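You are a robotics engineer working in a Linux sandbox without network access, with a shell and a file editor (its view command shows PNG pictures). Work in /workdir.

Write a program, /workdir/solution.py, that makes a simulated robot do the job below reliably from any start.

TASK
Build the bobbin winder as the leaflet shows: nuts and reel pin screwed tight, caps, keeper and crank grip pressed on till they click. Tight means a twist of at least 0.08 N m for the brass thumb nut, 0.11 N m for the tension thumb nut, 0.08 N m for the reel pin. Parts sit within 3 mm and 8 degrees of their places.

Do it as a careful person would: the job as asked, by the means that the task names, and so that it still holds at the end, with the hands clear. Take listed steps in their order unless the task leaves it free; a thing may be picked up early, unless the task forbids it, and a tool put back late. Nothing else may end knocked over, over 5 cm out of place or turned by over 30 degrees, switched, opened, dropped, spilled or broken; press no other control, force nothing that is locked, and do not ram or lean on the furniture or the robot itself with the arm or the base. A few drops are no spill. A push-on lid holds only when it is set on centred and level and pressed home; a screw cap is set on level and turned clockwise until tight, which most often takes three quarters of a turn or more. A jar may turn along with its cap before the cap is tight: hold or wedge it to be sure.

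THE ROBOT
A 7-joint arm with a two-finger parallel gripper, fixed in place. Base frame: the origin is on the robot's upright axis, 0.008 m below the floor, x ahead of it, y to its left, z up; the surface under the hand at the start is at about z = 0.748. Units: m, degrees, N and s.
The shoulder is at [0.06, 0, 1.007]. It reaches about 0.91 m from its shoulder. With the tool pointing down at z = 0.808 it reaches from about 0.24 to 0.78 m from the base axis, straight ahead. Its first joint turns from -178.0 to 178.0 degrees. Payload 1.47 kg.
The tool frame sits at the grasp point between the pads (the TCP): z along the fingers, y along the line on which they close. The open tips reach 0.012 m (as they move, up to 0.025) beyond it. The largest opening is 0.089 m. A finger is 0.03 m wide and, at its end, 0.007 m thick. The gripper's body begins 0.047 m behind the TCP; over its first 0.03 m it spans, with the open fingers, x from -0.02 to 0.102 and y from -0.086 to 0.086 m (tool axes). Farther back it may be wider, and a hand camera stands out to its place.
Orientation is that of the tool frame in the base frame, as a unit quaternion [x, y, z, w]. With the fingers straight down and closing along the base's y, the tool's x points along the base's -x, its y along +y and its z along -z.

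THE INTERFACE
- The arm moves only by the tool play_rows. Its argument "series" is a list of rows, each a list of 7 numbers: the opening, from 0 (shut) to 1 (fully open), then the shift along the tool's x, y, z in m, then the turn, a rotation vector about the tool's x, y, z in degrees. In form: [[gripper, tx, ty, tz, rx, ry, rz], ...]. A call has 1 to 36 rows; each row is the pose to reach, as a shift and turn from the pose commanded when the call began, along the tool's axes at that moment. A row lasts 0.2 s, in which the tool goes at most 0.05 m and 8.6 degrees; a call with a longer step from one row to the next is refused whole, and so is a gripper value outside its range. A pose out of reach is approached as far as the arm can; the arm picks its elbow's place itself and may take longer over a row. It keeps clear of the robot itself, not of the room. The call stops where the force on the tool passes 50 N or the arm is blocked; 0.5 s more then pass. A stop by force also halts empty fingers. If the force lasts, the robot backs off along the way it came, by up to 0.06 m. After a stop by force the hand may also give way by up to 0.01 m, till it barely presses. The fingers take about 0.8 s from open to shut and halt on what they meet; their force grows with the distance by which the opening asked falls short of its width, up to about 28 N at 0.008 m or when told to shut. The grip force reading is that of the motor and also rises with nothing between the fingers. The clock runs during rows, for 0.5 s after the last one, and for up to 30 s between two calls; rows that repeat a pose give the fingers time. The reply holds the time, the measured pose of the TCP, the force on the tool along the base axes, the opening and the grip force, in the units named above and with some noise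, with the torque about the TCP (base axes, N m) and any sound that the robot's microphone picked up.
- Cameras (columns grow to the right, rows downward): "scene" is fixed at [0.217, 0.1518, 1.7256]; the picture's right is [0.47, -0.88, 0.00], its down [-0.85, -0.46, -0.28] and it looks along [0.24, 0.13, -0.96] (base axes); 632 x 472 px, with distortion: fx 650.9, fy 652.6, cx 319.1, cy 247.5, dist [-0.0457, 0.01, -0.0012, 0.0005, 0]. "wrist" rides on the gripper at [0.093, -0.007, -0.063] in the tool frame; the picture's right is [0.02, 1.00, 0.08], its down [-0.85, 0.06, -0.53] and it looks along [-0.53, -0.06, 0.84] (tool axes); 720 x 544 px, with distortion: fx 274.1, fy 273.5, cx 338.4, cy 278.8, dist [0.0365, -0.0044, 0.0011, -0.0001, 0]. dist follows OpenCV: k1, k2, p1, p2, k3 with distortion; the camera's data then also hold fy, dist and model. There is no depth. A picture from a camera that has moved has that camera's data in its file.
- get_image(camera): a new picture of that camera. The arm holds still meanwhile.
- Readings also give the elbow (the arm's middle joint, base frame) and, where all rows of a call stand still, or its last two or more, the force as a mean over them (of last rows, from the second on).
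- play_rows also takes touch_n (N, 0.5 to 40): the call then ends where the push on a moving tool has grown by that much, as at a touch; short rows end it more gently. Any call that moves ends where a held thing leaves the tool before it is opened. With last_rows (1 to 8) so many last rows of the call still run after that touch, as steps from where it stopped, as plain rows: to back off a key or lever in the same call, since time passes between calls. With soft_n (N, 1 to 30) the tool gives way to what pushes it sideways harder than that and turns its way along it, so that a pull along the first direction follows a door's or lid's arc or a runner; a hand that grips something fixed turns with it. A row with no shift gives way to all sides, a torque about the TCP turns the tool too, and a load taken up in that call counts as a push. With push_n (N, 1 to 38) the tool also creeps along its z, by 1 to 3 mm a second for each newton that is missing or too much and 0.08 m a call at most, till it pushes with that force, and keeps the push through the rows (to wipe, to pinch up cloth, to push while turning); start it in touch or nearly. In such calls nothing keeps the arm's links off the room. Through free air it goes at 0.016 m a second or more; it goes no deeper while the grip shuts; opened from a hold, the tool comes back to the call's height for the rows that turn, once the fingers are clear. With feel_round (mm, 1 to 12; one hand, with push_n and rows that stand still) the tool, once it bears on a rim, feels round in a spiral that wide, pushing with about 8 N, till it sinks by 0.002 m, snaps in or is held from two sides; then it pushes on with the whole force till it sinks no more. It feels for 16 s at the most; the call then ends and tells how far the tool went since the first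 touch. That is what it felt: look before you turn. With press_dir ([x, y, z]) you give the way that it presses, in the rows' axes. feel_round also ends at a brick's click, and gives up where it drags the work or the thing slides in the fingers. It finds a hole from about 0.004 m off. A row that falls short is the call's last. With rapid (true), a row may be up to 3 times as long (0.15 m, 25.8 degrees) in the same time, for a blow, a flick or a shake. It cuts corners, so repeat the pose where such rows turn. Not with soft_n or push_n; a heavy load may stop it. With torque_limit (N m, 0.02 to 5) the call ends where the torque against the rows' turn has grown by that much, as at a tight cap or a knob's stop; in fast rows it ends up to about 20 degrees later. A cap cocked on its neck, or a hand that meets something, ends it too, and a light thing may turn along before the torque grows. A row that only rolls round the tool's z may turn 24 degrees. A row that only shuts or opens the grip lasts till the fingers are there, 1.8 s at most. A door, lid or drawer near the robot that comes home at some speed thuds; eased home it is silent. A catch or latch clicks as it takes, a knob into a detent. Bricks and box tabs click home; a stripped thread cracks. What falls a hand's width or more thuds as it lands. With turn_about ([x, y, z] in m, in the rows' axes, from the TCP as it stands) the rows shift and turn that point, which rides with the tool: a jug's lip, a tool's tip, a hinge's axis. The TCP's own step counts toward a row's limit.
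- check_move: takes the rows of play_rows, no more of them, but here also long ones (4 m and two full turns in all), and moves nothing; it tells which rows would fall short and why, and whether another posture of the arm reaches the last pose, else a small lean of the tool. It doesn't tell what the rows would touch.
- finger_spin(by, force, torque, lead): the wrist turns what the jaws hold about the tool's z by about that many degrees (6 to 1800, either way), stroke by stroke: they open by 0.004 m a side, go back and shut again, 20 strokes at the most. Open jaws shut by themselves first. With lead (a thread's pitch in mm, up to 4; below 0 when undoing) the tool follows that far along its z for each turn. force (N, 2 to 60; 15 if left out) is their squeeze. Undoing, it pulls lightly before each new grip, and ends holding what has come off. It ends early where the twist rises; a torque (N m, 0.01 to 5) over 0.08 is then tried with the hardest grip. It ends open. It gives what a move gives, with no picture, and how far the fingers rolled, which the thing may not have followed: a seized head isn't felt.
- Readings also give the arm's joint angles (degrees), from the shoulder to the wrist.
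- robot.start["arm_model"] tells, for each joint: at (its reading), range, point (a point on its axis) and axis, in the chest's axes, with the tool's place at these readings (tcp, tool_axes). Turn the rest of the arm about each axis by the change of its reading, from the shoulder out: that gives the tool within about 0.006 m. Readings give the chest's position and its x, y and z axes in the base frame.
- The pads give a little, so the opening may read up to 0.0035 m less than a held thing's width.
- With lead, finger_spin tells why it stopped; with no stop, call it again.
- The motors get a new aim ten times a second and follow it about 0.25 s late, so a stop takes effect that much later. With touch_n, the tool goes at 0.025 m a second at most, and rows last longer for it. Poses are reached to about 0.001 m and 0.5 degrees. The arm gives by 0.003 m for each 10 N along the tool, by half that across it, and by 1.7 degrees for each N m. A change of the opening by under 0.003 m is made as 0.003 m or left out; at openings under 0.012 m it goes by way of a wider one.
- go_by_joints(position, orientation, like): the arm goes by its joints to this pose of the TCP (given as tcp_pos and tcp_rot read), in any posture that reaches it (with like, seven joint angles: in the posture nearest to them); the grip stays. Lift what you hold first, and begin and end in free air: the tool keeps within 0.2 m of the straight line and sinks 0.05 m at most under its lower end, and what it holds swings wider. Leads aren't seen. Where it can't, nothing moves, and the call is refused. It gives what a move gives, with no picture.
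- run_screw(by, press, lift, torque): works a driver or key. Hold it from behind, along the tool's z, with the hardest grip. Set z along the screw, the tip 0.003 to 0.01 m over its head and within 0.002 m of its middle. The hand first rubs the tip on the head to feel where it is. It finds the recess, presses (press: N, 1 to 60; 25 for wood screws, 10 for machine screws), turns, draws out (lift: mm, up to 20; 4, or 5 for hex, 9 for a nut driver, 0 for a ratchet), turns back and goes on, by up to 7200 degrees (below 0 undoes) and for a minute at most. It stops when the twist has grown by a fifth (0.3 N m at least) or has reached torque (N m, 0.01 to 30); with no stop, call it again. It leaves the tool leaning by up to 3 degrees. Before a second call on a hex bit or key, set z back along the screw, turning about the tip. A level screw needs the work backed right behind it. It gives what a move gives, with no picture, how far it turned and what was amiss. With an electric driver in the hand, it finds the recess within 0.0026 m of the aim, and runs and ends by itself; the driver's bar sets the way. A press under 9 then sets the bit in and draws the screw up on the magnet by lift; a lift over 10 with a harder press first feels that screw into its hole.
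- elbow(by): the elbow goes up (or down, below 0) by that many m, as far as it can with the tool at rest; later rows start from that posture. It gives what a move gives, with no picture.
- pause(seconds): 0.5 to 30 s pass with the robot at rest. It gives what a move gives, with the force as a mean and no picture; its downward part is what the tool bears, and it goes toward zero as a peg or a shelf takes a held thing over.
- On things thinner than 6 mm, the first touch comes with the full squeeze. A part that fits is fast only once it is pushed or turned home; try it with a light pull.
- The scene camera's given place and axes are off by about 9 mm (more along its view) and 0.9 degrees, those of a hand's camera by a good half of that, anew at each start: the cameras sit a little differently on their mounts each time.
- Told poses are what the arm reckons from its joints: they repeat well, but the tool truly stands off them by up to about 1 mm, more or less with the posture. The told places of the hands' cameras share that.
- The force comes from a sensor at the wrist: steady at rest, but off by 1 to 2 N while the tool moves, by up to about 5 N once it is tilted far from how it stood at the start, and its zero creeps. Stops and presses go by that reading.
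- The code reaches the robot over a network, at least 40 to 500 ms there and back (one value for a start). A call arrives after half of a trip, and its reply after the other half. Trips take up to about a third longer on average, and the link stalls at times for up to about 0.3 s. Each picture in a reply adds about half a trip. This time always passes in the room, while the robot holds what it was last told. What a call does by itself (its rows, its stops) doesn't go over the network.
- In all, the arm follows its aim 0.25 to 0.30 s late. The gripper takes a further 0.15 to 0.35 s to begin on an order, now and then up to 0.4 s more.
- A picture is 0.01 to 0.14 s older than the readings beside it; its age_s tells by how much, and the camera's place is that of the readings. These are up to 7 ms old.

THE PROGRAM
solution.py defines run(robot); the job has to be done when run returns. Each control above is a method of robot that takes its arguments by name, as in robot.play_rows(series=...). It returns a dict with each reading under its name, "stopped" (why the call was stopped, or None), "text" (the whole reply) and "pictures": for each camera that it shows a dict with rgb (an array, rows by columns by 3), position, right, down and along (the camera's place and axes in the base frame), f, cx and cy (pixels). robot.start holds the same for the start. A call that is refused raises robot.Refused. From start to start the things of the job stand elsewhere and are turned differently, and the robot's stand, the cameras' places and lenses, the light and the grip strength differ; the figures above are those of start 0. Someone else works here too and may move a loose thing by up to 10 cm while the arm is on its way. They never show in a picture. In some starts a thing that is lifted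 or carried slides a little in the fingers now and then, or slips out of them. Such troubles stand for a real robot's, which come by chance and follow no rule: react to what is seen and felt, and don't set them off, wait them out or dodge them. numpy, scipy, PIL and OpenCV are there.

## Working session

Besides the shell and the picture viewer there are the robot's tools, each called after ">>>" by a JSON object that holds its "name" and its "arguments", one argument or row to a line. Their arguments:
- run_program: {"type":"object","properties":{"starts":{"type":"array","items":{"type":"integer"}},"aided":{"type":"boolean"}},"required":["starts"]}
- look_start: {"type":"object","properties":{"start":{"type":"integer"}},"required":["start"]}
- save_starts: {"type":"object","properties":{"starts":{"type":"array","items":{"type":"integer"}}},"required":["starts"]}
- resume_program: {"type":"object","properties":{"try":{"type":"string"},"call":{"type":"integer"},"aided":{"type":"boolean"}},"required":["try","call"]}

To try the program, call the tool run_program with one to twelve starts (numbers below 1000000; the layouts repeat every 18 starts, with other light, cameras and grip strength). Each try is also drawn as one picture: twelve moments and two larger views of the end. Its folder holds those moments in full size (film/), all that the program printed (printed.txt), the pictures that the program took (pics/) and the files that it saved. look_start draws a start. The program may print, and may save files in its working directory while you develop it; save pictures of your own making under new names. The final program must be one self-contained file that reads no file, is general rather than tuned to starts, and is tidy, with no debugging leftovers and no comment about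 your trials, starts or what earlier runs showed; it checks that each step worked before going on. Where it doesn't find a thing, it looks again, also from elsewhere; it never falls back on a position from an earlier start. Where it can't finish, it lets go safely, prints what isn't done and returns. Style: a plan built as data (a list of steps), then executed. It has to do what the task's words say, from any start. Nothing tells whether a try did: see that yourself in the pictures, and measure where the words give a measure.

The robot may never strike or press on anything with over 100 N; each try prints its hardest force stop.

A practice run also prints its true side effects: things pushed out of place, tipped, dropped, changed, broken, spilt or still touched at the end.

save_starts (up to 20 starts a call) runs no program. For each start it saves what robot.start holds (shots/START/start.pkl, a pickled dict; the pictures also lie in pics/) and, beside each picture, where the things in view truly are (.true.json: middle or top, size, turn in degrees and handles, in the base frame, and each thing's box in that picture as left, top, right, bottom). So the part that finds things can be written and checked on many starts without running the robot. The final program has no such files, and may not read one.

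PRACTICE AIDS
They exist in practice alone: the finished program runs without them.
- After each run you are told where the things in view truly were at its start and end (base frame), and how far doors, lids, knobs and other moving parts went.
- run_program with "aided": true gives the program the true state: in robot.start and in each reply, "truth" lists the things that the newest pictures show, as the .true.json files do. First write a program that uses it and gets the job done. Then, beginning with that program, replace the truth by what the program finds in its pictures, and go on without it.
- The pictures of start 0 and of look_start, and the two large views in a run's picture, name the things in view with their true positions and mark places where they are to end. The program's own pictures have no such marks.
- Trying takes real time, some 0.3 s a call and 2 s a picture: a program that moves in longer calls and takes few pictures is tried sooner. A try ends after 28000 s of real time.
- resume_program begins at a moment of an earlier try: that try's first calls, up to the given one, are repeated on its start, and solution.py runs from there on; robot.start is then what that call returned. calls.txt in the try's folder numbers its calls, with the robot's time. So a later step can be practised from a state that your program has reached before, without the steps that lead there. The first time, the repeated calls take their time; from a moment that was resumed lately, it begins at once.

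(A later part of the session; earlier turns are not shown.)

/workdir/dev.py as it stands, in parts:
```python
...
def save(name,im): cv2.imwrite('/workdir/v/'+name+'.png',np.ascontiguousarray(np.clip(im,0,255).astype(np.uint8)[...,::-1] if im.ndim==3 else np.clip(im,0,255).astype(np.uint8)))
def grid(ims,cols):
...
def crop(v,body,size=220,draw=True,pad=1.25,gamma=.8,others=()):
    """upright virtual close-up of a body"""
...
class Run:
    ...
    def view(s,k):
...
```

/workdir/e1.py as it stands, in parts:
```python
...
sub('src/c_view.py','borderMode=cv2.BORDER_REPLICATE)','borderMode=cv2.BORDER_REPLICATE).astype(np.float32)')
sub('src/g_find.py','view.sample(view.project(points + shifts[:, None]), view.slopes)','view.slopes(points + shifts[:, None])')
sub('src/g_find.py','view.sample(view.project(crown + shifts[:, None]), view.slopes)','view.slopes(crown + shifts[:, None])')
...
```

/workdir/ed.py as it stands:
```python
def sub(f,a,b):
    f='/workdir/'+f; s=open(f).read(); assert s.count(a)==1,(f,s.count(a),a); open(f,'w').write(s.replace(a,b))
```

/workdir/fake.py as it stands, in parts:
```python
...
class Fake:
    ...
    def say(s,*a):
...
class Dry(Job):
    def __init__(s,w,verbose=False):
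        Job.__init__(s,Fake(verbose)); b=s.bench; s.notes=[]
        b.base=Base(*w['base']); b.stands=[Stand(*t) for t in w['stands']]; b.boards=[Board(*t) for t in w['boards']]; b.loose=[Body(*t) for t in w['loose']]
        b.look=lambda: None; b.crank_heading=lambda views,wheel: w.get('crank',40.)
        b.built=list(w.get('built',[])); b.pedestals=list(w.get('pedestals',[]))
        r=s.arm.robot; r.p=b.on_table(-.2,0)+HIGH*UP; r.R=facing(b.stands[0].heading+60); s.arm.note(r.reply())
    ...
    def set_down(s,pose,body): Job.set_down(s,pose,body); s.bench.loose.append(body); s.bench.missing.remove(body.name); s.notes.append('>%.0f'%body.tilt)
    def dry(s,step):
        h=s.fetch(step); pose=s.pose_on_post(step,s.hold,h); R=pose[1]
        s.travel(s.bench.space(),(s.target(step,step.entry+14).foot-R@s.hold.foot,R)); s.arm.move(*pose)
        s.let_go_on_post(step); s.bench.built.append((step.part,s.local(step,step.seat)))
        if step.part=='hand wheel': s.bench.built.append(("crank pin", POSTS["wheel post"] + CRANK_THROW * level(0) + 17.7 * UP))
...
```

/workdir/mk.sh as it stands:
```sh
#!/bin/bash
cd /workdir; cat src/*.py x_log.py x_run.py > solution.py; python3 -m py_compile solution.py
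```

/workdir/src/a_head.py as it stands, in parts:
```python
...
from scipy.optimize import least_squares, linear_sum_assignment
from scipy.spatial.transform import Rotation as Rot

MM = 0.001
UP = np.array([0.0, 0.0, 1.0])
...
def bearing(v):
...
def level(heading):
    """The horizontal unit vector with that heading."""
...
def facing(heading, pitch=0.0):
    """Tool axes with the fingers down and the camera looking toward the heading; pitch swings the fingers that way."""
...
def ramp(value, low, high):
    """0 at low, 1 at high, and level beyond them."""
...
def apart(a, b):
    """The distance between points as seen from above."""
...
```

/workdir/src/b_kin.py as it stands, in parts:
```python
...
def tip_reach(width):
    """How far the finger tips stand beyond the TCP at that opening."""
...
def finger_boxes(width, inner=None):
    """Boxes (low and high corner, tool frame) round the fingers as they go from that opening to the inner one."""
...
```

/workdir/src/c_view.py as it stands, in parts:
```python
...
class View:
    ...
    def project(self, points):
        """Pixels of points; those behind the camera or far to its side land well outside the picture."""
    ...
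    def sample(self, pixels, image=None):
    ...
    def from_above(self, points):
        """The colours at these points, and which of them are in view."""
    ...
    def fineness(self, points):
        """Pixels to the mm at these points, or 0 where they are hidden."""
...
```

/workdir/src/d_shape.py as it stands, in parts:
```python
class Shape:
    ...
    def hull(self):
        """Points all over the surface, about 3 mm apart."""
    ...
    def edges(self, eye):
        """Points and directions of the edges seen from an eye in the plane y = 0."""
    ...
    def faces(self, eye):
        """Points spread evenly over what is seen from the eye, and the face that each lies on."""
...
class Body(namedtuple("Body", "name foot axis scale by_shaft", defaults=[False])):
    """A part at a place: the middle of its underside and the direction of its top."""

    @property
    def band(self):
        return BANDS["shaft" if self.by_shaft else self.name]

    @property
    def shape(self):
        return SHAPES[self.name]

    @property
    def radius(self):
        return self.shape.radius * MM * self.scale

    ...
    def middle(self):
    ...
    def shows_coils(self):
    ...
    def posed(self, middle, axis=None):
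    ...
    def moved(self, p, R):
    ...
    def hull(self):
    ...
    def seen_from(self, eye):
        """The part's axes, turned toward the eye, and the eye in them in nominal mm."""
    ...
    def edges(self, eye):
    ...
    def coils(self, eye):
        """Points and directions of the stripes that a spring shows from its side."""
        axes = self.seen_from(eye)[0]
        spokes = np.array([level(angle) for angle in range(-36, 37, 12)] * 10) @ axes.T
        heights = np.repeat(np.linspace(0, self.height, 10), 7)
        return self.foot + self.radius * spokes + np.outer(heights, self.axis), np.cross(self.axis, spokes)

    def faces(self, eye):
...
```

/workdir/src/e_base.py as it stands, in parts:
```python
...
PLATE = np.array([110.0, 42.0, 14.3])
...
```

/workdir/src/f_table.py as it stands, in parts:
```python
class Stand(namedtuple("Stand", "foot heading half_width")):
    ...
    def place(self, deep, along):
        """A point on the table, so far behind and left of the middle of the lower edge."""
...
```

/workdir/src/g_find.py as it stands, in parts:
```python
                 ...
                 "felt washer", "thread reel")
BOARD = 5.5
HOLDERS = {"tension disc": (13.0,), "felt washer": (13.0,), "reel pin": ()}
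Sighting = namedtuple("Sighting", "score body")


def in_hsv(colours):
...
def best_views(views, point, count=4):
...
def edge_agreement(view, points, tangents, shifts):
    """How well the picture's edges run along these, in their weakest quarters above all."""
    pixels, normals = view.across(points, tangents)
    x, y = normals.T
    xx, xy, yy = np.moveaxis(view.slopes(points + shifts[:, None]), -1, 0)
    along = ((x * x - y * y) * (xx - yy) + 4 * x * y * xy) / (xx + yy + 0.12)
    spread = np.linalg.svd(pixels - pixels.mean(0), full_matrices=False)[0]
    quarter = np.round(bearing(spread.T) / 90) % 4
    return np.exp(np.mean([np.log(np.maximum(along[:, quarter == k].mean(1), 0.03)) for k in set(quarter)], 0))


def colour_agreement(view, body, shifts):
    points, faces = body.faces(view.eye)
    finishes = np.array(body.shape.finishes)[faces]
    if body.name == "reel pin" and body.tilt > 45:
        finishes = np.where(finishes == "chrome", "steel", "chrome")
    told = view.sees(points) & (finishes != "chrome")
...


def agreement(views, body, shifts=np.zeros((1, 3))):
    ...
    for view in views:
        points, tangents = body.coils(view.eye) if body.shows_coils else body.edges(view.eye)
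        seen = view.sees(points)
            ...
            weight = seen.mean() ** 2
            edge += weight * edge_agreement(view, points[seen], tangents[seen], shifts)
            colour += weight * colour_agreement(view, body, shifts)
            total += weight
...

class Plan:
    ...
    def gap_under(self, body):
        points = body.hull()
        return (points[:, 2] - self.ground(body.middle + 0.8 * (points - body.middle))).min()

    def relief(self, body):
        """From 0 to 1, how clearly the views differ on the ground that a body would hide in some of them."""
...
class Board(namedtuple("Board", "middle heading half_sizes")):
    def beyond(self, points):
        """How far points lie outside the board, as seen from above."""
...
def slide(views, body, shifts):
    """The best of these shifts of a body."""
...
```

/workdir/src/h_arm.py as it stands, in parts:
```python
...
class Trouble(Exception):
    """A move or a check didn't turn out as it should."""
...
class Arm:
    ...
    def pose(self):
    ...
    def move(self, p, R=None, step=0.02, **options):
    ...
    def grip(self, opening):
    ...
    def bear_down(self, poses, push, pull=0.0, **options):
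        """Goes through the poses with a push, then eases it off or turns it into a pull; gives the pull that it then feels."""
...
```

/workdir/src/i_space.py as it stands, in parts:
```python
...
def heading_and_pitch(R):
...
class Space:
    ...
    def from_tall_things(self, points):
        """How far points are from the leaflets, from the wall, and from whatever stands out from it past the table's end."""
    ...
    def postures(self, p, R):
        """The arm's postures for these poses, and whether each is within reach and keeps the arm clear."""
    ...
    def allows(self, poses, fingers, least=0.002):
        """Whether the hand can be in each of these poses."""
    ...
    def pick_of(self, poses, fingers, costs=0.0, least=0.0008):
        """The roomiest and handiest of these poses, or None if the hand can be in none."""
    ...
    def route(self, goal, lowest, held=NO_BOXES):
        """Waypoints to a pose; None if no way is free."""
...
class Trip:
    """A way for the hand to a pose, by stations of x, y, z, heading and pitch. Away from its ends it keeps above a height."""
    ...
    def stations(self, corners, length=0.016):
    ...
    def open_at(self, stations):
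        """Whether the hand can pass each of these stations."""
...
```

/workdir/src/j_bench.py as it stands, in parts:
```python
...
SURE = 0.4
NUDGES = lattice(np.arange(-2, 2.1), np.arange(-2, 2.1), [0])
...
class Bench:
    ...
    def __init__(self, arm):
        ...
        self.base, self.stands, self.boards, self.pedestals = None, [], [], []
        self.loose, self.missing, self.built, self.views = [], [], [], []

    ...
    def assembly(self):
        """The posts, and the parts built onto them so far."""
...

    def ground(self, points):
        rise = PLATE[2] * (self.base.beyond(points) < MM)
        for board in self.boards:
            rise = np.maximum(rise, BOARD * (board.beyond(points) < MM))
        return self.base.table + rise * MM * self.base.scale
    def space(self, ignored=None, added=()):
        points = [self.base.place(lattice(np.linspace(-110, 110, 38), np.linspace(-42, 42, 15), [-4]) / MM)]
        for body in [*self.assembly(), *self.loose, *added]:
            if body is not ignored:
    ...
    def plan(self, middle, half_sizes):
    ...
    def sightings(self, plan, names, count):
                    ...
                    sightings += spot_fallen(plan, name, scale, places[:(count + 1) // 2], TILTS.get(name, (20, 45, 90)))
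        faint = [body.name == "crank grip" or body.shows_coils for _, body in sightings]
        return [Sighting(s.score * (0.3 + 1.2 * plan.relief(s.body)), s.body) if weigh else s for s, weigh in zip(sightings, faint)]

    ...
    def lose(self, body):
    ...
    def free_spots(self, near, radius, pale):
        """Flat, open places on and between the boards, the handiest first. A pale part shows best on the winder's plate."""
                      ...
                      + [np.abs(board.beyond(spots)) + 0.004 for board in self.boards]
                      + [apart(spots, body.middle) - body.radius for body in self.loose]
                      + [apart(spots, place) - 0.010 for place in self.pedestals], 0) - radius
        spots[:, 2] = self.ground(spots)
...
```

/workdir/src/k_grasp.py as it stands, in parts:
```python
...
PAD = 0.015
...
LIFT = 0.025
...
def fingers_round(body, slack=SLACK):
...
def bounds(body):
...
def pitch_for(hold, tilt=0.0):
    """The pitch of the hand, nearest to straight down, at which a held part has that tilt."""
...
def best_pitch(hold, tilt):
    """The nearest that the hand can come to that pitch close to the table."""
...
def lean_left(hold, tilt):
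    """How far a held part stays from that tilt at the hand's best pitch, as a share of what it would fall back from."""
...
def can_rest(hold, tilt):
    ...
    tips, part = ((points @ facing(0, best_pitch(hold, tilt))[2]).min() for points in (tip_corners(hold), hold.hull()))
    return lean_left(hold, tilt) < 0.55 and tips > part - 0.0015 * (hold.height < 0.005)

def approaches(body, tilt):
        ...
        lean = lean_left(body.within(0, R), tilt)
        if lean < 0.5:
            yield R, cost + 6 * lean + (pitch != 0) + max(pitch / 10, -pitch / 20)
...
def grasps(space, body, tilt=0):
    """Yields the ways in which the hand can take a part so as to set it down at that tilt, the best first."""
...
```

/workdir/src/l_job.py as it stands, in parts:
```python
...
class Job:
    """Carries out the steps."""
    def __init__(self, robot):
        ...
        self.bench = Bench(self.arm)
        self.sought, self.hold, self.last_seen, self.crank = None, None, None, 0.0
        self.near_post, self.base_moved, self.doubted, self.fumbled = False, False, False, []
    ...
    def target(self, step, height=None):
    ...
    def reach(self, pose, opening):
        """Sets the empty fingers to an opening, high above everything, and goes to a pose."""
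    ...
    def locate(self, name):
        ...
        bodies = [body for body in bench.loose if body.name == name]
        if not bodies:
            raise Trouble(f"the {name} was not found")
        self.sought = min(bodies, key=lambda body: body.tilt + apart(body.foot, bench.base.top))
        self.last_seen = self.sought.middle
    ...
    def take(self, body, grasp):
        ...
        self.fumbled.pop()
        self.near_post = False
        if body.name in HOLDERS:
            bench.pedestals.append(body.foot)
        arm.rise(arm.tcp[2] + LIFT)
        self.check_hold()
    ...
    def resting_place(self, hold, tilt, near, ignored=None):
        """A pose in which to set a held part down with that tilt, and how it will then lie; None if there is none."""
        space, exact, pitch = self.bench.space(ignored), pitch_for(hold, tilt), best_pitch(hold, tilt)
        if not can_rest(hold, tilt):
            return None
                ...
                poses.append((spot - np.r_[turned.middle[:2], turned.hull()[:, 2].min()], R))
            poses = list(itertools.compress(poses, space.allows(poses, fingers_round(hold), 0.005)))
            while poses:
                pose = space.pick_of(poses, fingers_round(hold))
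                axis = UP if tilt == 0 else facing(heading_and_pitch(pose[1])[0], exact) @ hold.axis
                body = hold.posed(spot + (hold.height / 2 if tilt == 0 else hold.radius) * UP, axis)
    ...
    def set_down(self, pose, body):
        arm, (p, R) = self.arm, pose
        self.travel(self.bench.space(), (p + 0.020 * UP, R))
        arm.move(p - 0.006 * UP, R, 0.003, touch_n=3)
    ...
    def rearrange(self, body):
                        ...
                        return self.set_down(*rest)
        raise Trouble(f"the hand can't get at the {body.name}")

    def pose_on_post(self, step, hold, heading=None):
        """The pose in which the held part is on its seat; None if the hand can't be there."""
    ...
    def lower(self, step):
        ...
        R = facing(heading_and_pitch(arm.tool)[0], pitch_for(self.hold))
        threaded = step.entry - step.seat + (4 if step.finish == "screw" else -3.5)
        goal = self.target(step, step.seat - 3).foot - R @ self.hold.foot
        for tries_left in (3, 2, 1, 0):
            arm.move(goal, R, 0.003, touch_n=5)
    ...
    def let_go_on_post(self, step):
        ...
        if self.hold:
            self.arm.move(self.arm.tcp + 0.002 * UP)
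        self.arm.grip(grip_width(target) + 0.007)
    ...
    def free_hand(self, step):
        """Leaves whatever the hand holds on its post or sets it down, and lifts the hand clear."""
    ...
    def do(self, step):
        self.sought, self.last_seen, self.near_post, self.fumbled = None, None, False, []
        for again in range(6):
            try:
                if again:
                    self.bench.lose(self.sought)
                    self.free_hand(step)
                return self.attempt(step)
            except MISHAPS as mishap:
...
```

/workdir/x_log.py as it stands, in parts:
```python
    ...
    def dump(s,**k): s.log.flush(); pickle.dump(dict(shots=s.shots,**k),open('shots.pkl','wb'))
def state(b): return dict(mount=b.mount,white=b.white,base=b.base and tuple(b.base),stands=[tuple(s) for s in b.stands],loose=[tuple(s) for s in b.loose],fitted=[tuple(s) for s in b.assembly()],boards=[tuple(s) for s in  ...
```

```bash
cd /workdir && python3 - <<'E'
from dev import *
r=Run(24,975); last=None
for s in r.d['shots']:
    for t in s['truth'] or []:
        if t['name']=='tension spring' and t['centre']!=last: last=t['centre']; print(s['n'],last,t['yaw'],t['tilt'])
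E
python3 t46.py "tension spring" 24 975 13 615,107,748 849:855:0 849:868:0 872:898:1;  python3 t46.py "reel pin" 24 911 15 582,212,750 723:729:0 723:746:0 750:777:1
```

```text
2 [0.713, -0.047, 0.743] -49.0 0
683 [0.691, 0.004, 0.748] 83.0 90
823 [0.693, 0.004, 0.748] 83.0 90
849 [0.615, 0.107, 0.748] 131.0 90
4 3s [(0.07, [-3.0, 4.0, -3.0], 49, 142, 'rel1.0 gap-9.5'), (0.06, [-3.0, 4.0, -4.0], 48, 130, 'rel1.0 gap-9.9')] FALSE [(0.48, [-51.0, 88.0, 9.0], 89, 1, 'rel1.0 gap-0.3'), (0.47, [-51.0, 88.0, 9.0], 91, -179, 'rel1.0 gap-0.3')]
10 4s [(0.08, [-1.0, 0.0, 1.0], 90, 41, 'rel1.0 gap6.3'), (0.08, [-1.0, -0.0, 1.0], 86, 58, 'rel1.0 gap6.6')] FALSE [(0.11, [50.0, -10.0, 2.0], 18, 169, 'rel1.0 gap0.6'), (0.11, [49.0, 119.0, -6.0], 87, -142, 'rel1.0 gap-0.2')]
14 6s [(0.09, [-6.0, 6.0, -5.0], 95, 122, 'rel1.0 gap-14.8'), (0.08, [-6.0, 6.0, -5.0], 84, -58, 'rel1.0 gap-14.9')] FALSE [(0.35, [139.0, 121.0, -6.0], 92, 66, 'rel1.0 gap-0.6'), (0.35, [139.0, 121.0, -6.0], 88, -114, 'rel1.0 gap-0.6')]
4 18s [(0.2, [1.0, -1.0, 1.0], 95, 136, 'rel1.0 gap-11.0'), (0.19, [0.0, -1.0, 0.0], 95, 136, 'rel1.0 gap-11.9')] FALSE [(0.05, [-103.0, -17.0, 16.0], 90, 155, 'rel1.0 gap0.1'), (0.04, [-110.0, -15.0, 16.0], 91, 150, 'rel1.0 gap0.2')]
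10 17s [(0.2, [0.0, -1.0, -0.0], 94, 135, 'rel1.0 gap-12.6'), (0.17, [0.0, -0.0, 1.0], 92, 135, 'rel1.0 gap-12.2')] FALSE [(0.1, [44.0, 82.0, 2.0], 90, 150, 'rel1.0 gap0.1'), (0.1, [25.0, 101.0, 2.0], 89, -60, 'rel1.0 gap-0.2')]
14 24s [(0.17, [0.0, -1.0, 0.0], 95, 136, 'rel1.0 gap-11.8'), (0.15, [0.0, 0.0, 1.0], 92, 134, 'rel1.0 gap-11.6')] FALSE [(0.08, [-160.0, -230.0, -0.0], 95, -65, 'rel0.0 gap-0.3'), (0.08, [-158.0, -228.0, -0.0], 96, -60, 'rel0.0 gap-0.1')]
```

```bash
cd /workdir && cat > t44.py <<'E'
from dev import *
r=Run(24,975); Z=np.zeros((1,3)); S=r.d['shots']; ims=[]
for c,n0,n1 in(((.615,.107),849,940),((.691,.004),683,815)):
  c=np.r_[c,r.base.table+.012]; vs=[r.view(k) for k,x in enumerate(S) if n0<=x['n']<=n1]
  best=max((slide(best_views(vs,c),Body('tension spring',c,UP,r.base.scale).posed(c,level(y)),NUDGES) for y in range(0,180,10)),key=lambda s:s.score); B=best.body; print(best.score,bearing(B.axis))
  for v in best_views(vs,c,15)[::3]:
    p,t=B.coils(v.eye)
    print('fine %.1f'%v.fineness(c[None])[0],edge_agreement(v,p,t,Z),edge_agreement(v,*B.edges(v.eye),Z),colour_agreement(v,B,Z),v.white,np.percentile(in_hsv(v.sample(v.project(B.faces(v.eye)[0]))/v.white)[:,1:],[20,50,80],axis=0).T.ravel()); ims.append(crop(v,B,150,False,1.6))
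save('a',grid(ims,5))
E
python3 t44.py
```

```text
0.1904196605119382 50.0
fine 2.5 [0.25] [0.18] [0.6] [151.5 152.  128.5] [0.03 0.1  0.34 0.47 0.64 0.84]
fine 1.6 [0.42] [0.38] [0.57] [151.5 152.  128.5] [0.05 0.14 0.39 0.37 0.57 0.81]
fine 1.5 [0.15] [0.16] [0.5] [151.5 152.  128.5] [0.04 0.14 0.45 0.48 0.61 0.78]
fine 1.1 [0.03] [0.29] [0.59] [151.5 152.  128.5] [0.03 0.14 0.44 0.4  0.51 0.74]
fine 0.9 [0.07] [0.29] [0.59] [151.5 152.  128.5] [0.05 0.18 0.39 0.4  0.6  0.79]
0.14621450267050198 170.0
fine 2.0 [0.14] [0.28] [0.6] [151.5 152.  128.5] [0.04 0.1  0.38 0.52 0.62 0.78]
fine 2.0 [0.31] [0.32] [0.71] [151.5 152.  128.5] [0.04 0.13 0.31 0.44 0.51 0.63]
fine 2.0 [0.43] [0.23] [0.55] [151.5 152.  128.5] [0.05 0.15 0.36 0.41 0.5  0.57]
fine 1.4 [0.07] [0.45] [0.63] [151.5 152.  128.5] [0.04 0.13 0.39 0.5  0.6  0.78]
fine 1.3 [0.03] [0.19] [0.67] [151.5 152.  128.5] [0.04 0.08 0.34 0.52 0.62 0.86]
```

View /workdir/v/a.png

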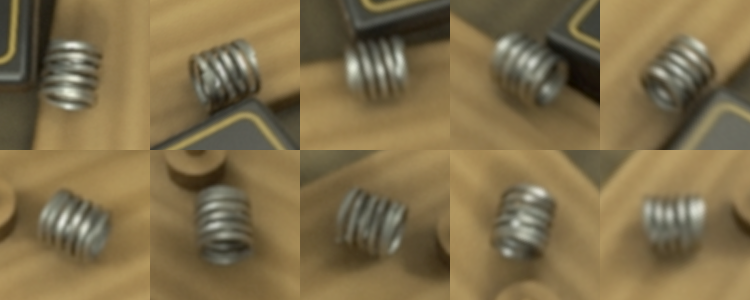

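```bash
cd /workdir && python3 - <<'E'
from ed import sub
sub('src/d_shape.py','''range(-36, 37, 12)] * 10) @ axes.T
        heights = np.repeat(np.linspace(0, self.height, 10), 7)
''','''range(-36, 37, 12)] * 17) @ axes.T
        heights = np.linspace(0, self.height, len(spokes))
''')
E
python3 t44.py | cut -c1-32
```

```text
0.18312066117615255 59.999999999
fine 2.5 [0.26] [0.19] [0.55] [1
fine 1.6 [0.47] [0.2] [0.55] [15
fine 1.5 [0.12] [0.16] [0.5] [15
fine 1.1 [0.03] [0.15] [0.64] [1
fine 0.9 [0.06] [0.24] [0.65] [1
0.12687936384163948 170.0
fine 2.0 [0.08] [0.28] [0.6] [15
fine 2.0 [0.29] [0.32] [0.71] [1
fine 2.0 [0.44] [0.23] [0.55] [1
fine 1.4 [0.06] [0.45] [0.63] [1
fine 1.3 [0.03] [0.19] [0.67] [1
```

```bash
cd /workdir && cat > t44.py <<'E'
from dev import *
def stripes(view,B,shifts=np.zeros((1,3))):
    axes=B.seen_from(view.eye)[0]; spokes=np.array([level(a) for a in range(-45,46,15)])@axes.T
    h=np.linspace(0,B.height,24); P=B.foot+B.radius*spokes+h[:,None,None]*B.axis
    g=np.log(view.from_above(P)[0].sum(-1)+30); g=g-ndimage.gaussian_filter1d(g,2.5,axis=0)
    return g,np.abs(np.fft.rfft(g.mean(1),48))[8:13].max()/12
ims=[]
for st,c,n0,n1,y,z in((975,(.615,.107),849,940,41,.012),(975,(.691,.004),683,815,173,.012),(905,(.552,.0474),514,600,58,.0059),(975,(.564,.195),849,855,1,.021),(975,(.754,.228),872,940,66,.006)):
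  r=Run(24 if st>910 else 23,st); S=r.d['shots']
  c=np.r_[c,r.base.table+z]; vs=[r.view(k) for k,x in enumerate(S) if n0<=x['n']<=n1]; vs=(best_views(vs,c,15)[::3]+best_views(vs,c)*5)[:5]
  mk=lambda y:Body('tension spring',c,UP,r.base.scale).posed(c,level(y))
  for v in vs:
    print(st,'fine %.1f'%v.fineness(c[None])[0],np.array([stripes(v,mk(y+d))[1] for d in(-30,-20,-10,0,10,20,30,90)])); ims.append(cv2.resize(stripes(v,mk(y))[0]*400+128,(70,120),interpolation=0))
save('a',grid(ims,13))
E
python3 t44.py | paste - -
```

```text
975 fine 2.5 [0.04 0.07 0.08 0.19 0.14 0.07 0.05 0.04]	975 fine 1.6 [0.04 0.07 0.08 0.06 0.16 0.1  0.06 0.03]
975 fine 1.5 [0.05 0.05 0.08 0.12 0.12 0.02 0.03 0.04]	975 fine 1.1 [0.02 0.02 0.03 0.03 0.07 0.04 0.03 0.03]
975 fine 0.9 [0.03 0.03 0.05 0.1  0.13 0.07 0.04 0.02]	975 fine 2.0 [0.02 0.02 0.04 0.1  0.11 0.04 0.03 0.03]
975 fine 2.0 [0.01 0.03 0.05 0.1  0.08 0.04 0.02 0.02]	975 fine 2.0 [0.01 0.04 0.06 0.13 0.09 0.04 0.05 0.01]
975 fine 1.4 [0.05 0.04 0.04 0.05 0.02 0.02 0.01 0.03]	975 fine 1.3 [0.01 0.02 0.04 0.07 0.05 0.03 0.01 0.  ]
905 fine 2.0 [0.06 0.09 0.09 0.3  0.33 0.11 0.08 0.02]	905 fine 1.4 [0.04 0.08 0.09 0.23 0.24 0.09 0.1  0.02]
905 fine 1.3 [0.04 0.06 0.11 0.35 0.16 0.06 0.05 0.04]	905 fine 1.2 [0.06 0.07 0.14 0.29 0.19 0.04 0.05 0.03]
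905 fine 1.0 [0.03 0.03 0.06 0.14 0.21 0.18 0.13 0.02]	975 fine 1.0 [0.01 0.02 0.04 0.03 0.05 0.1  0.13 0.03]
975 fine 1.0 [0.01 0.02 0.04 0.03 0.05 0.1  0.13 0.03]	975 fine 0.7 [0.01 0.02 0.02 0.02 0.02 0.02 0.02 0.02]
975 fine 1.0 [0.01 0.02 0.04 0.03 0.05 0.1  0.13 0.03]	975 fine 0.7 [0.01 0.02 0.02 0.02 0.02 0.02 0.02 0.02]
975 fine 1.9 [0.04 0.05 0.05 0.04 0.06 0.04 0.02 0.02]	975 fine 1.6 [0.02 0.04 0.04 0.04 0.05 0.04 0.02 0.01]
975 fine 1.5 [0.03 0.04 0.04 0.03 0.04 0.03 0.02 0.02]	975 fine 1.3 [0.03 0.04 0.05 0.08 0.09 0.05 0.01 0.01]
975 fine 1.2 [0.01 0.02 0.01 0.01 0.02 0.01 0.01 0.03]	
```

View /workdir/v/a.png

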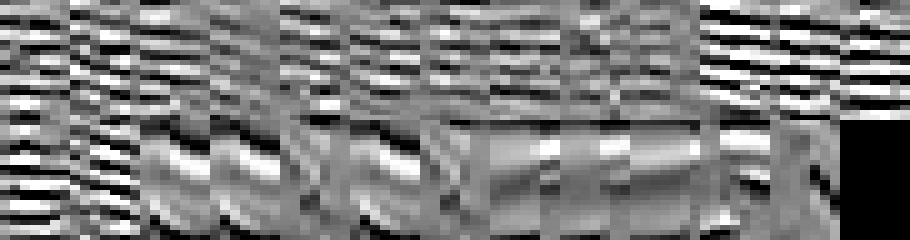

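```bash
cd /workdir && python3 - <<'E'
from ed import sub
import re
s=open('src/d_shape.py').read()
s=re.sub(r'    def coils\(self, eye\):.*?\n\n','',s,1,re.S); s=re.sub(r'    @property\n    def shows_coils.*?\n\n','',s,1,re.S); open('src/d_shape.py','w').write(s)
G='src/g_find.py'
sub(G,'body.coils(view.eye) if body.shows_coils else ','')
sub(G,'''            edge += weight * edge_agreement(view, points[seen], tangents[seen], shifts)
''','''            if body.name == "tension spring" and 60 < body.tilt < 120:
                edge += weight * coil_agreement(view, body, shifts)
            else:
                edge += weight * edge_agreement(view, points[seen], tangents[seen], shifts)
''')
sub(G,'''def colour_agreement(''','''def coil_agreement(view, spring, shifts):
    """How plainly the shading of a spring that is seen from its side comes and goes with its coils."""
    along, angles = np.linspace(0, 1, 24)[:, None], np.arange(-45, 46, 15)
    spokes = np.array([level(angle) for angle in angles]) @ spring.seen_from(view.eye)[0].T
    points = spring.foot + spring.radius * spokes + spring.height * along[..., None] * spring.axis
    shade = np.log(view.sample(view.project(points + shifts[:, None, None])).sum(-1) + 30)
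    shade -= ndimage.gaussian_filter1d(shade, 2.5, axis=1)
    wave = np.exp(2j * np.pi * (COILS * along - HAND * angles / 360))
    return 2 * np.abs((shade * wave).mean((1, 2))) / (shade.std((1, 2)) + 0.02)


def colour_agreement(''')
sub(G,'BOARD = 5.5\n','BOARD = 5.5\nCOILS = 4.7\nHAND = 1\n')
sub('src/j_bench.py','''        faint = [body.name == "crank grip" or body.shows_coils for _, body in sightings]
        return [Sighting(s.score * (0.3 + 1.2 * plan.relief(s.body)), s.body) if weigh else s for s, weigh in zip(sightings, faint)]''','''        return [Sighting(score * (0.3 + 1.2 * plan.relief(body) if body.name == "crank grip" else 1), body) for score, body in sightings]''')
sub(G,'''        points = body.hull()
        return (points[:, 2] - self.ground(body.middle + 0.8 * (points - body.middle))).min()
''','''        """How far a body would float over the ground or be sunk in it, if the edges of boards and plate lie in its favour."""
        points = body.hull()
        return np.clip(0, *((points[:, 2] - self.ground(points, margin)).min() for margin in (4 * MM, -5 * MM)))
''')
sub('src/j_bench.py','''    def ground(self, points):
        rise = PLATE[2] * (self.base.beyond(points) < MM)
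        for board in self.boards:
            rise = np.maximum(rise, BOARD * (board.beyond(points) < MM))''','''    def ground(self, points, margin=MM):
        rise = PLATE[2] * (self.base.beyond(points) < margin)
        for board in self.boards:
            rise = np.maximum(rise, BOARD * (board.beyond(points) < margin))''')
E
cat > t44.py <<'E'
from dev import *
import dev
Z=np.zeros((1,3))
for st,c,n0,n1,y,z in((975,(.615,.107),849,940,41,.012),(975,(.691,.004),683,815,173,.012),(905,(.552,.0474),514,600,58,.0059),(975,(.564,.195),849,855,1,.021),(975,(.754,.228),872,940,66,.006)):
  r=Run(24 if st>910 else 23,st); S=r.d['shots']
  c=np.r_[c,r.base.table+z]; vs=[r.view(k) for k,x in enumerate(S) if n0<=x['n']<=n1]; vs=(best_views(vs,c,15)[::3]+best_views(vs,c)*5)[:5]
  B=Body('tension spring',c,UP,r.base.scale).posed(c,level(y)); out=[]
  for dev.HAND in(1,-1):
    out.append([])
    for dev.COILS in (4,4.3,4.6,4.9,5.2,5.5): out[-1].append(np.mean([coil_agreement(v,B,Z) for v in vs]))
  print(*np.array(out))
E
python3 t44.py
```

```text
[0.21 0.47 0.68 0.72 0.58 0.38] [0.24 0.29 0.37 0.37 0.29 0.23]
[0.22 0.4  0.61 0.71 0.66 0.48] [0.12 0.27 0.45 0.55 0.52 0.4 ]
[0.24 0.55 0.83 0.94 0.84 0.61] [0.22 0.4  0.59 0.64 0.54 0.38]
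[0.18 0.16 0.15 0.14 0.14 0.12] [0.16 0.18 0.1  0.12 0.15 0.11]
[0.32 0.26 0.07 0.13 0.17 0.09] [0.16 0.17 0.08 0.15 0.23 0.16]<stdin>:4: DeprecationWarning: 'count' is passed as positional argument
```

```bash
cd /workdir && python3 - <<'E'
from ed import sub
G='src/g_find.py'
sub(G,'COILS = 4.7\nHAND = 1\n','COILS = 4.85\n'); sub(G,'HAND * angles','angles')
sub(G,'return 2 * np.abs((shade * wave).mean((1, 2))) / (shade.std((1, 2)) + 0.02)','return ramp(np.abs((shade * wave).mean((1, 2))) / (shade.std((1, 2)) + 0.02), 0.08, 0.45)')
E
python3 t46.py "tension spring" 24 975 13 615,107,748 849:855:0 849:868:0 872:898:1; python3 t46.py "tension spring" 24 975 13 691,4,748 683:689:0 683:700:0 704:730:1; python3 t46.py "tension spring" 23 905 13 552,47,742 514:520:0 514:530:0 529:556:1;  python3 t46.py "reel pin" 24 911 15 582,212,750 723:729:0
```

```text
4 3s [(0.43, [-2.0, 3.0, -6.0], 89, 38, 'rel1.0 gap-0.3'), (0.41, [-2.0, 3.0, -6.0], 90, -142, 'rel1.0 gap-0.3')] FALSE [(0.28, [-45.0, 68.0, 11.0], 43, 123, 'rel1.0 gap0.2'), (0.26, [-44.0, 67.0, 12.0], 44, 134, 'rel1.0 gap0.5')]
10 4s [(0.38, [-1.0, 0.0, 0.0], 90, -140, 'rel1.0 gap0.0'), (0.31, [0.0, 1.0, -5.0], 88, 40, 'rel1.0 gap0.0')] FALSE [(0.12, [52.0, -13.0, -0.0], 88, 139, 'rel1.0 gap-0.2'), (0.12, [52.0, -13.0, -0.0], 92, -41, 'rel1.0 gap-0.3')]
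14 6s [(0.29, [-0.0, 1.0, 1.0], 92, 42, 'rel1.0 gap0.0'), (0.28, [-0.0, 1.0, 1.0], 88, -138, 'rel1.0 gap0.0')] FALSE [(0.21, [136.0, 120.0, 0.0], 87, -39, 'rel1.0 gap0.0'), (0.2, [132.0, 125.0, -4.0], 46, 143, 'rel1.0 gap-0.1')]
4 3s [(0.13, [-2.0, 5.0, 2.0], 46, 85, 'rel1.0 gap-0.6'), (0.11, [-2.0, 5.0, 2.0], 46, 61, 'rel1.0 gap-0.4')] FALSE [(0.11, [-84.0, 126.0, 9.0], 96, 140, 'rel0.0 gap-0.7'), (0.11, [-84.0, 126.0, 9.0], 84, -40, 'rel0.0 gap-0.7')]
8 4s [(0.29, [-1.0, -0.0, -0.0], 91, 167, 'rel1.0 gap0.1'), (0.29, [-1.0, -0.0, -0.0], 89, -13, 'rel1.0 gap0.1')] FALSE [(0.03, [69.0, 38.0, -0.0], 44, 164, 'rel0.0 gap0.0'), (0.03, [67.0, 34.0, -3.0], 46, 122, 'rel1.0 gap0.0')]
14 6s [(0.22, [-0.0, 2.0, -0.0], 90, 177, 'rel1.0 gap-0.0'), (0.22, [-0.0, 2.0, -0.0], 90, -3, 'rel1.0 gap0.0')] FALSE [(0.1, [-125.0, 188.0, 11.0], 42, 45, 'rel0.0 gap0.3'), (0.1, [-125.0, 186.0, 10.0], 25, 61, 'rel0.0 gap-0.2')]
4 4s [(0.59, [0.0, -0.0, -0.0], 89, -124, 'rel1.0 gap-1.1'), (0.53, [1.0, -0.0, -0.0], 91, 55, 'rel1.0 gap-1.0')] FALSE [(0.13, [-74.0, 99.0, 15.0], 23, 149, 'rel1.0 gap-0.7'), (0.13, [-68.0, 102.0, 15.0], 49, 137, 'rel1.0 gap-0.8')]
7 4s [(0.67, [0.0, -0.0, -0.0], 90, -122, 'rel1.0 gap-1.1'), (0.65, [0.0, -0.0, -0.0], 90, 58, 'rel1.0 gap-1.1')] FALSE [(0.1, [-74.0, 101.0, 15.0], 22, 121, 'rel1.0 gap0.0'), (0.09, [-82.0, 104.0, 16.0], 44, 24, 'rel0.0 gap-0.2')]
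14 5s [(0.53, [1.0, 0.0, 0.0], 87, 57, 'rel1.0 gap-0.9'), (0.51, [1.0, 0.0, 0.0], 93, -123, 'rel1.0 gap-0.9')] FALSE [(0.16, [-56.0, 92.0, 16.0], 46, -82, 'rel0.0 gap-0.2'), (0.15, [-58.0, 92.0, 16.0], 45, 118, 'rel0.0 gap-0.2')]
4 20s [(0.5, [1.0, -1.0, 1.0], 95, 136, 'rel1.0 gap0.0'), (0.48, [0.0, -1.0, 0.0], 95, 136, 'rel1.0 gap0.0')] FALSE [(0.05, [14.0, -14.0, 2.0], 88, -44, 'rel1.0 gap-0.7'), (0.05, [13.0, -13.0, 1.0], 91, -41, 'rel1.0 gap-1.2')]
```

```bash
cd /workdir && python3 - <<'E'
from ed import sub
J='src/l_job.py'; B='src/j_bench.py'; K='src/k_grasp.py'
sub(K,'lean_left(hold, tilt) < 0.55','lean_left(hold, tilt) < 0.72'); sub(K,'if lean < 0.5:','if lean < 0.7:')
sub(B,'''        self.loose, self.missing, self.built, self.views = [], [], [], []''','''        self.loose, self.missing, self.built, self.views, self.in_vain = [], [], [], [], []''')
sub(B,'[*self.assembly(), *self.loose, *added]','[*self.assembly(), *self.loose, *self.pedestals, *added]')
sub(B,'''                      + [apart(spots, body.middle) - body.radius for body in self.loose]
                      + [apart(spots, place) - 0.010 for place in self.pedestals], 0) - radius''','''                      + [apart(spots, body.middle) - body.radius for body in self.loose + self.pedestals], 0) - radius''')
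sub(B,'''        return [Sighting(score * (0.3 + 1.2 * plan.relief(body) if body.name == "crank grip" else 1), body) for score, body in sightings]''','''        return [Sighting(score * (0.3 + 1.2 * plan.relief(body) if body.name == "crank grip" else 1), body) for score, body in sightings
                if score > SURE or sum(apart(body.middle, place) < 0.012 for place in self.in_vain) < 2]''')
sub(J,'''        if not bodies:
            raise''','''        if not bodies:
            bench.in_vain = []
            raise''')
sub(J,'''        self.near_post = False
        if body.name in HOLDERS:
            bench.pedestals.append(body.foot)
''','''        self.near_post, self.sought, bench.in_vain = False, None, []
        if body.name in HOLDERS and not self.setbacks:
            bench.pedestals.append(Body("pin holder", np.r_[body.foot[:2], bench.ground(body.foot) + MM], UP, body.scale))
''')
sub(J,'''        for again in range(6):
            try:
                if again:
                    self.bench.lose(self.sought)
                    self.free_hand(step)
''','''        for self.setbacks in range(10):
            try:
                if self.sought:
                    self.bench.lose(self.sought)
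                    self.bench.in_vain.append(self.sought.middle)
                    self.sought = None
                if self.setbacks:
                    self.free_hand(step)
''')
sub(J,'''self.sought, self.hold, self.last_seen, self.crank = None, None, None, 0.0''','''self.sought, self.hold, self.last_seen, self.crank, self.setbacks = None, None, None, 0.0, 0''')
sub(J,'''        raise Trouble(f"the hand can't get at the {body.name}")

''','''        self.drag(body)

    def drag(self, body):
        """Draws a part that the fingers can't get round toward the open, with their shut tips on its top."""
        arm, poses = self.arm, way_to_drag(self.bench.space(body), body)
        if not poses:
            raise Trouble(f"the hand can't get at the {body.name}")
        p, R = poses[0]
        self.reach((p + 0.015 * UP, R), 0)
        if arm.move(p - 0.004 * UP, R, 0.002, touch_n=2.5):
            raise Trouble(f"the {body.name} is no longer where it was")
        arm.bear_down([(arm.tcp + further - p, R) for further, _ in poses], 3)
        self.bench.lose(body)

''')
sub(J,'''        threaded = step.entry - step.seat + (4 if step.finish == "screw" else -3.5)
        goal = self.target(step, step.seat - 3).foot - R @ self.hold.foot
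''','''        threaded = {"set": step.entry - step.seat - 3.5, "screw": step.entry - step.seat + 4, "press": 3.7 + self.setbacks / 3}[step.finish]
        goal = self.target(step, step.seat - (0.5 if step.finish == "set" else 3)).foot - R @ self.hold.foot
''')
sub(J,'self.arm.tcp + 0.002 * UP','self.arm.tcp + 1.5 * MM * UP')
open(K,'a').write('''

def way_to_drag(space, body):
    """Poses in which the shut finger tips draw a part away from what hems it in; None if they can't get onto it."""
    points, ways = body.hull(), []
    top = points[points[:, 2] > points[:, 2].max() - MM].mean(0) + tip_reach(0) * UP
    others = KDTree(space.points[space.points[:, 2] > points[:, 2].min(), :2])
    for way in range(0, 360, 15):
        shifts = np.outer(np.linspace(0, 0.03, 11), level(way))
        swept = points + shifts[:, None]
        room = np.minimum(others.query(swept[..., :2])[0], space.from_tall_things(swept)).min(1)
        climb = (space.ground(swept) - swept[..., 2]).max(1)
        if room.min() > min(room[0] - MM, 2 * MM) and climb[3:].max() < 3 * MM:
            ways.append((0.2 * apart(top + shifts[-1], space.stands[0].place(-0.17, 0)) - min(room[-1], 0.025), way, shifts))
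    for (_, way, shifts), pitch, swing in itertools.product(sorted(ways), (0, -20, -40), (0, 180, 90, -90, 45, -45, 135, -135)):
        R = facing(way + swing, pitch)
        poses = [(top + shift - R @ [-(PAD - MM) * (pitch < 0), 0, tip_reach(0)], R) for shift in shifts]
        if space.allows([*poses, (poses[0][0] + 0.015 * UP, R)], finger_boxes(0), 0.5 * MM).all():
            return poses
    return None
''')
sub(K,".mean(0) + tip_reach(0) * UP",".mean(0)")
sub('src/a_head.py','from scipy.spatial.transform','from scipy.spatial import KDTree\nfrom scipy.spatial.transform')
E
sed -i "s/pedestals=b.pedestals/pedestals=[tuple(s) for s in b.pedestals]/" x_log.py; sed -i "s/b.pedestals=list(w.get('pedestals',\[\]))/b.pedestals=[Body(*t) for t in w.get('pedestals',[]) if len(t)>3]/" fake.py
cat > t47.py <<'E'
from fake import *
for name,st,step,c,ax in(("reel pin",911,15,(583,211,751),level(136)*np.sin(1.66)+UP*np.cos(1.66)),("tension spring",975,13,(615,107,748),level(41)),("tension spring",975,13,(691,4,748),level(173)),("bobbin keeper",924,10,(505,265,753),UP)):
    j=Dry(Run(24,st).d['states'][step]); b=j.bench; B=Body(name,UP,UP,b.base.scale).posed(np.array(c)*MM,ax)._replace(by_shaft=name=='reel pin'); b.loose=[x for x in b.loose if x.name!=name]+[B]
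    t=time.time(); P=way_to_drag(b.space(B),B); g=next(grasps(b.space(B),B),None)
    print(name,P and ((P[-1][0]-P[0][0])*1e3,np.round(heading_and_pitch(P[0][1]))),g and (g.hold.middle*1e3,np.round(heading_and_pitch(g.pose[1])),g.slack),time.time()-t)
E
python3 t47.py; cat t36.py | cut -c1-250
```

```text
reel pin (array([25.98, 15.  ,  0.  ]), array([-240.,    0.])) None 0.1739335060119629
tension spring (array([28.98, -7.76,  0.  ]), array([-15.,   0.])) None 0.15646910667419434
tension spring (array([-15.  ,  25.98,   0.  ]), array([-240.,    0.])) (array([-9.99,  0.  , 20.02]), array([-21.,   0.]), 0.01) 0.08507394790649414
bobbin keeper (array([-28.98,  -7.76,   0.  ]), array([-165.,    0.])) None 13.520845651626587
"""every part fallen, at random places"""
from fake import *
n=bad=0; only=os.environ.get('ONLY')
POSES={"hand wheel":(162,),"idler wheel":(165,180,90),"spindle pulley":(90,),"reel pin":(95,),"tension disc":(0,),"felt washer":(0,),"idler cap":(90,180),"bobbin keeper":(90,180),"reel cap":(90,180),"crank grip":(90,180)}
for i in map(int,sys.argv[1:]):
  for rep in range(int(os.environ.get('REP',1))):
    rng=np.random.default_rng(i+100*rep)
    j=Dry(world(i)); b=j.bench; st=b.stands[0]; f=lambda x:((x-st.foot)@turn(UP,st.heading)*1e3).round()
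    for step in STEPS:
        body=j.locate(step.part)
        if only and only not in step.part:
            b.loose=[o for o in b.loose if o is not body]; b.built.append((step.part,j.local(step,step.seat))); continue
        tilt=np.radians(rng.choice(POSES.get(step.part,(90,)))); ax=np.cos(tilt)*UP+np.sin(tilt)*level(rng.uniform(0,360))
        for _ in range(300):
            m=body.middle+rng.uniform(0,1)*(j.target(step).middle-body.middle)+rng.uniform(0,.05)*level(rng.uniform(0,360)); d,a,_=f(m); r=max(body.radius,body.height/2)
            if -350<d<135-r*1e3 and -340<a<295 and min(s.distance(m) for s in b.stands)>r+.005 and abs(b.base.beyond(m))>r+.003 and min(abs(x.beyond(m)) for x in b.boards)>r and all(apart(m,o.middle)>r+o.radius+.004 for o in b.loose+b.assembly() if o
        else: m=body.middle
        new=body.posed(m,ax); new=new.posed(m+(b.ground(m[None])[0]-new.hull()[:,2].min())*UP)._replace(by_shaft=step.part=='reel pin'); b.loose=[o for o in b.loose if o is not body]+[new]
        n+=1; t=time.time(); j.notes=[]
        try: j.dry(step)
        except Trouble as e:
            bad+=1; print(i,step.part,'t%.0f'%new.tilt,f(m),'r%.2f'%apart(m,0),'base%.0f'%(b.base.beyond(m)*1e3),'ax%.0f'%wrap(bearing(new.axis)-st.heading),str(e)[:22],j.notes[:4]); j.hold=None; b.loose=[o for o in b.loose if o is not new]
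            r=j.arm.robot; r.p=b.on_table(-.2,0)+HIGH*UP; r.R=facing(b.stands[0].heading+60); j.arm.note(r.reply())
        if time.time()-t>15: print('slow',i,step.part,time.time()-t)
print(bad,'of',n)
```

```bash
cd /workdir && python3 - <<'E'
from ed import sub
sub('fake.py','''    def dry(s,step):''','''    def drag(s,body):
        P=way_to_drag(s.bench.space(body),body)
        if not P: raise Trouble('no drag')
        s.reach((P[0][0]+.015*UP,P[0][1]),0); s.notes.append('DRAG')
        s.bench.loose=[o for o in s.bench.loose if o is not body]; new=body.posed(body.middle+P[-1][0]-P[0][0]); h=new.hull()
        s.bench.loose.append(new.posed(new.middle-(h[:,2]-s.bench.ground(h,0)).min()*UP))
    def dry(s,step):''')
open('x_run.py','a').write('''if 1800<=_N<2700:
    _rng=np.random.default_rng(_N); _travel=Job.travel; _drops=set(_rng.choice(19,5,replace=False))|({15} if _N%2 else set())
    def travel(job,space,pose):
        k=len(STATES)-1
        if job.hold and k in _drops:
            _drops.discard(k); b=job.bench
            for spot in b.free_spots(b.base.top,max(job.hold.radius,job.hold.height/2),False):
                P=[]
                for h in _rng.uniform(0,360,4):
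                    R=facing(h,-60); t=job.hold.moved(0,R); P.append((spot-np.r_[t.middle[:2],min(t.hull()[:,2].min(),-.027)-.004],R))
                P=space.pick_of(P,fingers_round(job.hold),least=.004)
                if P and space.route(P,0.0,bounds(job.hold)):
                    _travel(job,space,P); job.arm.grip(job.arm.width+.008); job.arm.rise(job.arm.tcp[2]+.05); job.arm.grip(0)
                    job.arm.robot.say('DROPPED',job.hold.name); raise Trouble('the held thing left the tool')
        return _travel(job,space,pose)
    Job.travel=travel
''')
E
./mk.sh; export OMP_NUM_THREADS=1; (timeout 560 python3 t36.py 0 2 4 6 > /tmp/o1 2>&1 &  timeout 560 python3 t36.py 9 11 13 15 > /tmp/o2 2>&1; wait); cat /tmp/o1 /tmp/o2 | cut -c1-170
```

```text
slow 0 reel pin 18.293725728988647
0 reel cap t180 [-260. -106.   28.] r0.47 base90 ax160 there is no free way f ['cap t180 p10']
2 hand wheel t162 [-72. 222.  18.] r0.49 base116 ax-35 there is no free way f ['DRAG', 'wheel t162 p10', '>90', 'wheel t90 p0']
4 hand wheel t162 [ 37. 281.  11.] r0.79 base206 ax-53 the hand wheel could n ['DRAG', 'DRAG', 'DRAG', 'DRAG']
6 reel cap t180 [ -49. -175.   46.] r0.73 base76 ax-74 there is no free way f ['cap t180 p10', '>90', 'cap t90 p0']
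4 of 76
0 of 76
```

```bash
cd /workdir && cat > t48.py <<'E'
import sys,fake,dev
from fake import *
_w=Trip.waypoints
def wp(s):
    r=_w(s)
    if not r:
        print('ENDS',s.ends*[1e3,1e3,1e3,1,1],s.room_at_ends*1e3,s.space.postures(*s.poses(s.ends)))
        c=s.ends[[0,0,1,1]]; c[1:3,2]=s.ends[:,2].max()+.04; S=s.stations(c); print(s.open_at(S)*1,s.space.postures(*s.poses(S))[1]*1,sep='\n'); print(s.space.postures(*s.poses(S))[0][::2].round())
    return r
Trip.waypoints=wp
sys.argv=['','0']; exec(open('t36.py').read())
E
timeout 500 python3 t48.py | cut -c1-170
```

```text
slow 0 reel pin 17.861082553863525
ENDS [[450.06 136.15 800.83 120.    10.  ]
 [423.86 194.84 794.69 200.   -60.  ]] [31.54 31.31] (array([[  15.78,    7.97,    0.  ,  137.94,   15.99,   37.67,   62.79],
       [  32.76,    4.62,    0.  ,  160.54, -164.47,   45.59,  175.46]]), array([ True, False]))
[1 1 1 1 1 1 1 1 1 1 1 1 1 1 1 1 0 0 0 0 0]
[1 1 1 1 1 1 1 1 1 1 1 1 1 1 1 1 0 0 0 0 0]
[[  16.    8.    0.  138.   16.   38.   63.]
 [  15.    4.    0.  137.   15.   42.   64.]
 [  18.    2.    0.  138.    7.   42.   67.]
 [  23.   -0.    0.  141.   -7.   37.   72.]
 [  26.   -3.    0.  146.  -25.   31.   78.]
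 [  27.   -5.    0.  151.  -48.   24.   90.]
 [  26.   -6.    0.  153.  -81.   19.  111.]
 [  28.   -6.    0.  154. -119.   20.  139.]
 [  31.   -7.    0.  158. -150.   28.  163.]
 [  32.   -3.    0.  161. -163.   39.  173.]
 [  33.    5.    0.  161. -164.   46.  175.]]
0 reel cap t180 [-260. -106.   28.] r0.47 base90 ax160 there is no free way f ['cap t180 p10']
1 of 19
```

```bash
cd /workdir && python3 - <<'E'
from ed import sub
J='src/l_job.py'
sub(J,'''            poses = list(itertools.compress(poses, space.allows(poses, fingers_round(hold), 0.005)))
            while poses:
                pose = space.pick_of(poses, fingers_round(hold))
''','''            fine = space.allows(poses, fingers, 0.005) & space.allows([(p + LIFT * UP, R) for p, R in poses], fingers)
            poses = list(itertools.compress(poses, fine))
            while poses:
                pose = space.pick_of(poses, fingers)
                if self.hold and not space.route((pose[0] + LIFT * UP, pose[1]), 0.0, bounds(hold)):
                    break
''')
sub(J,'''        space, exact, pitch = self.bench.space(ignored), pitch_for(hold, tilt), best_pitch(hold, tilt)
''','''        space, fingers = self.bench.space(ignored), fingers_round(hold)
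        exact, pitch = pitch_for(hold, tilt), best_pitch(hold, tilt)
''')
sub(J,'(p + 0.020 * UP, R))','(p + LIFT * UP, R))')
E
./mk.sh; python3 - <<'E'
import numpy as np
D={n:set(int(x) for x in np.random.default_rng(n).choice(19,5,replace=False))|({15} if n%2 else set()) for n in range(1800,2000)}
cnt=np.zeros(19); cnt[:3]=1; cnt[[4,11,12,16]]=1.5; cnt[[13,15]]=-1; used=set()
for _ in range(6):
    n=max((n for n in D if n%18 not in used),key=lambda n:sum(3.**-cnt[k] for k in D[n])); used.add(n%18)
    for k in D[n]: cnt[k]+=1
    print(n,n%18,sorted(D[n]))
E
```

```text
1803 3 [6, 8, 10, 13, 14, 15]
1847 11 [3, 5, 10, 13, 15, 17]
1833 15 [2, 4, 6, 7, 9, 15]
1854 0 [7, 13, 14, 17, 18]
1845 9 [0, 3, 8, 11, 15, 18]
1891 1 [0, 1, 5, 9, 13, 15]
```

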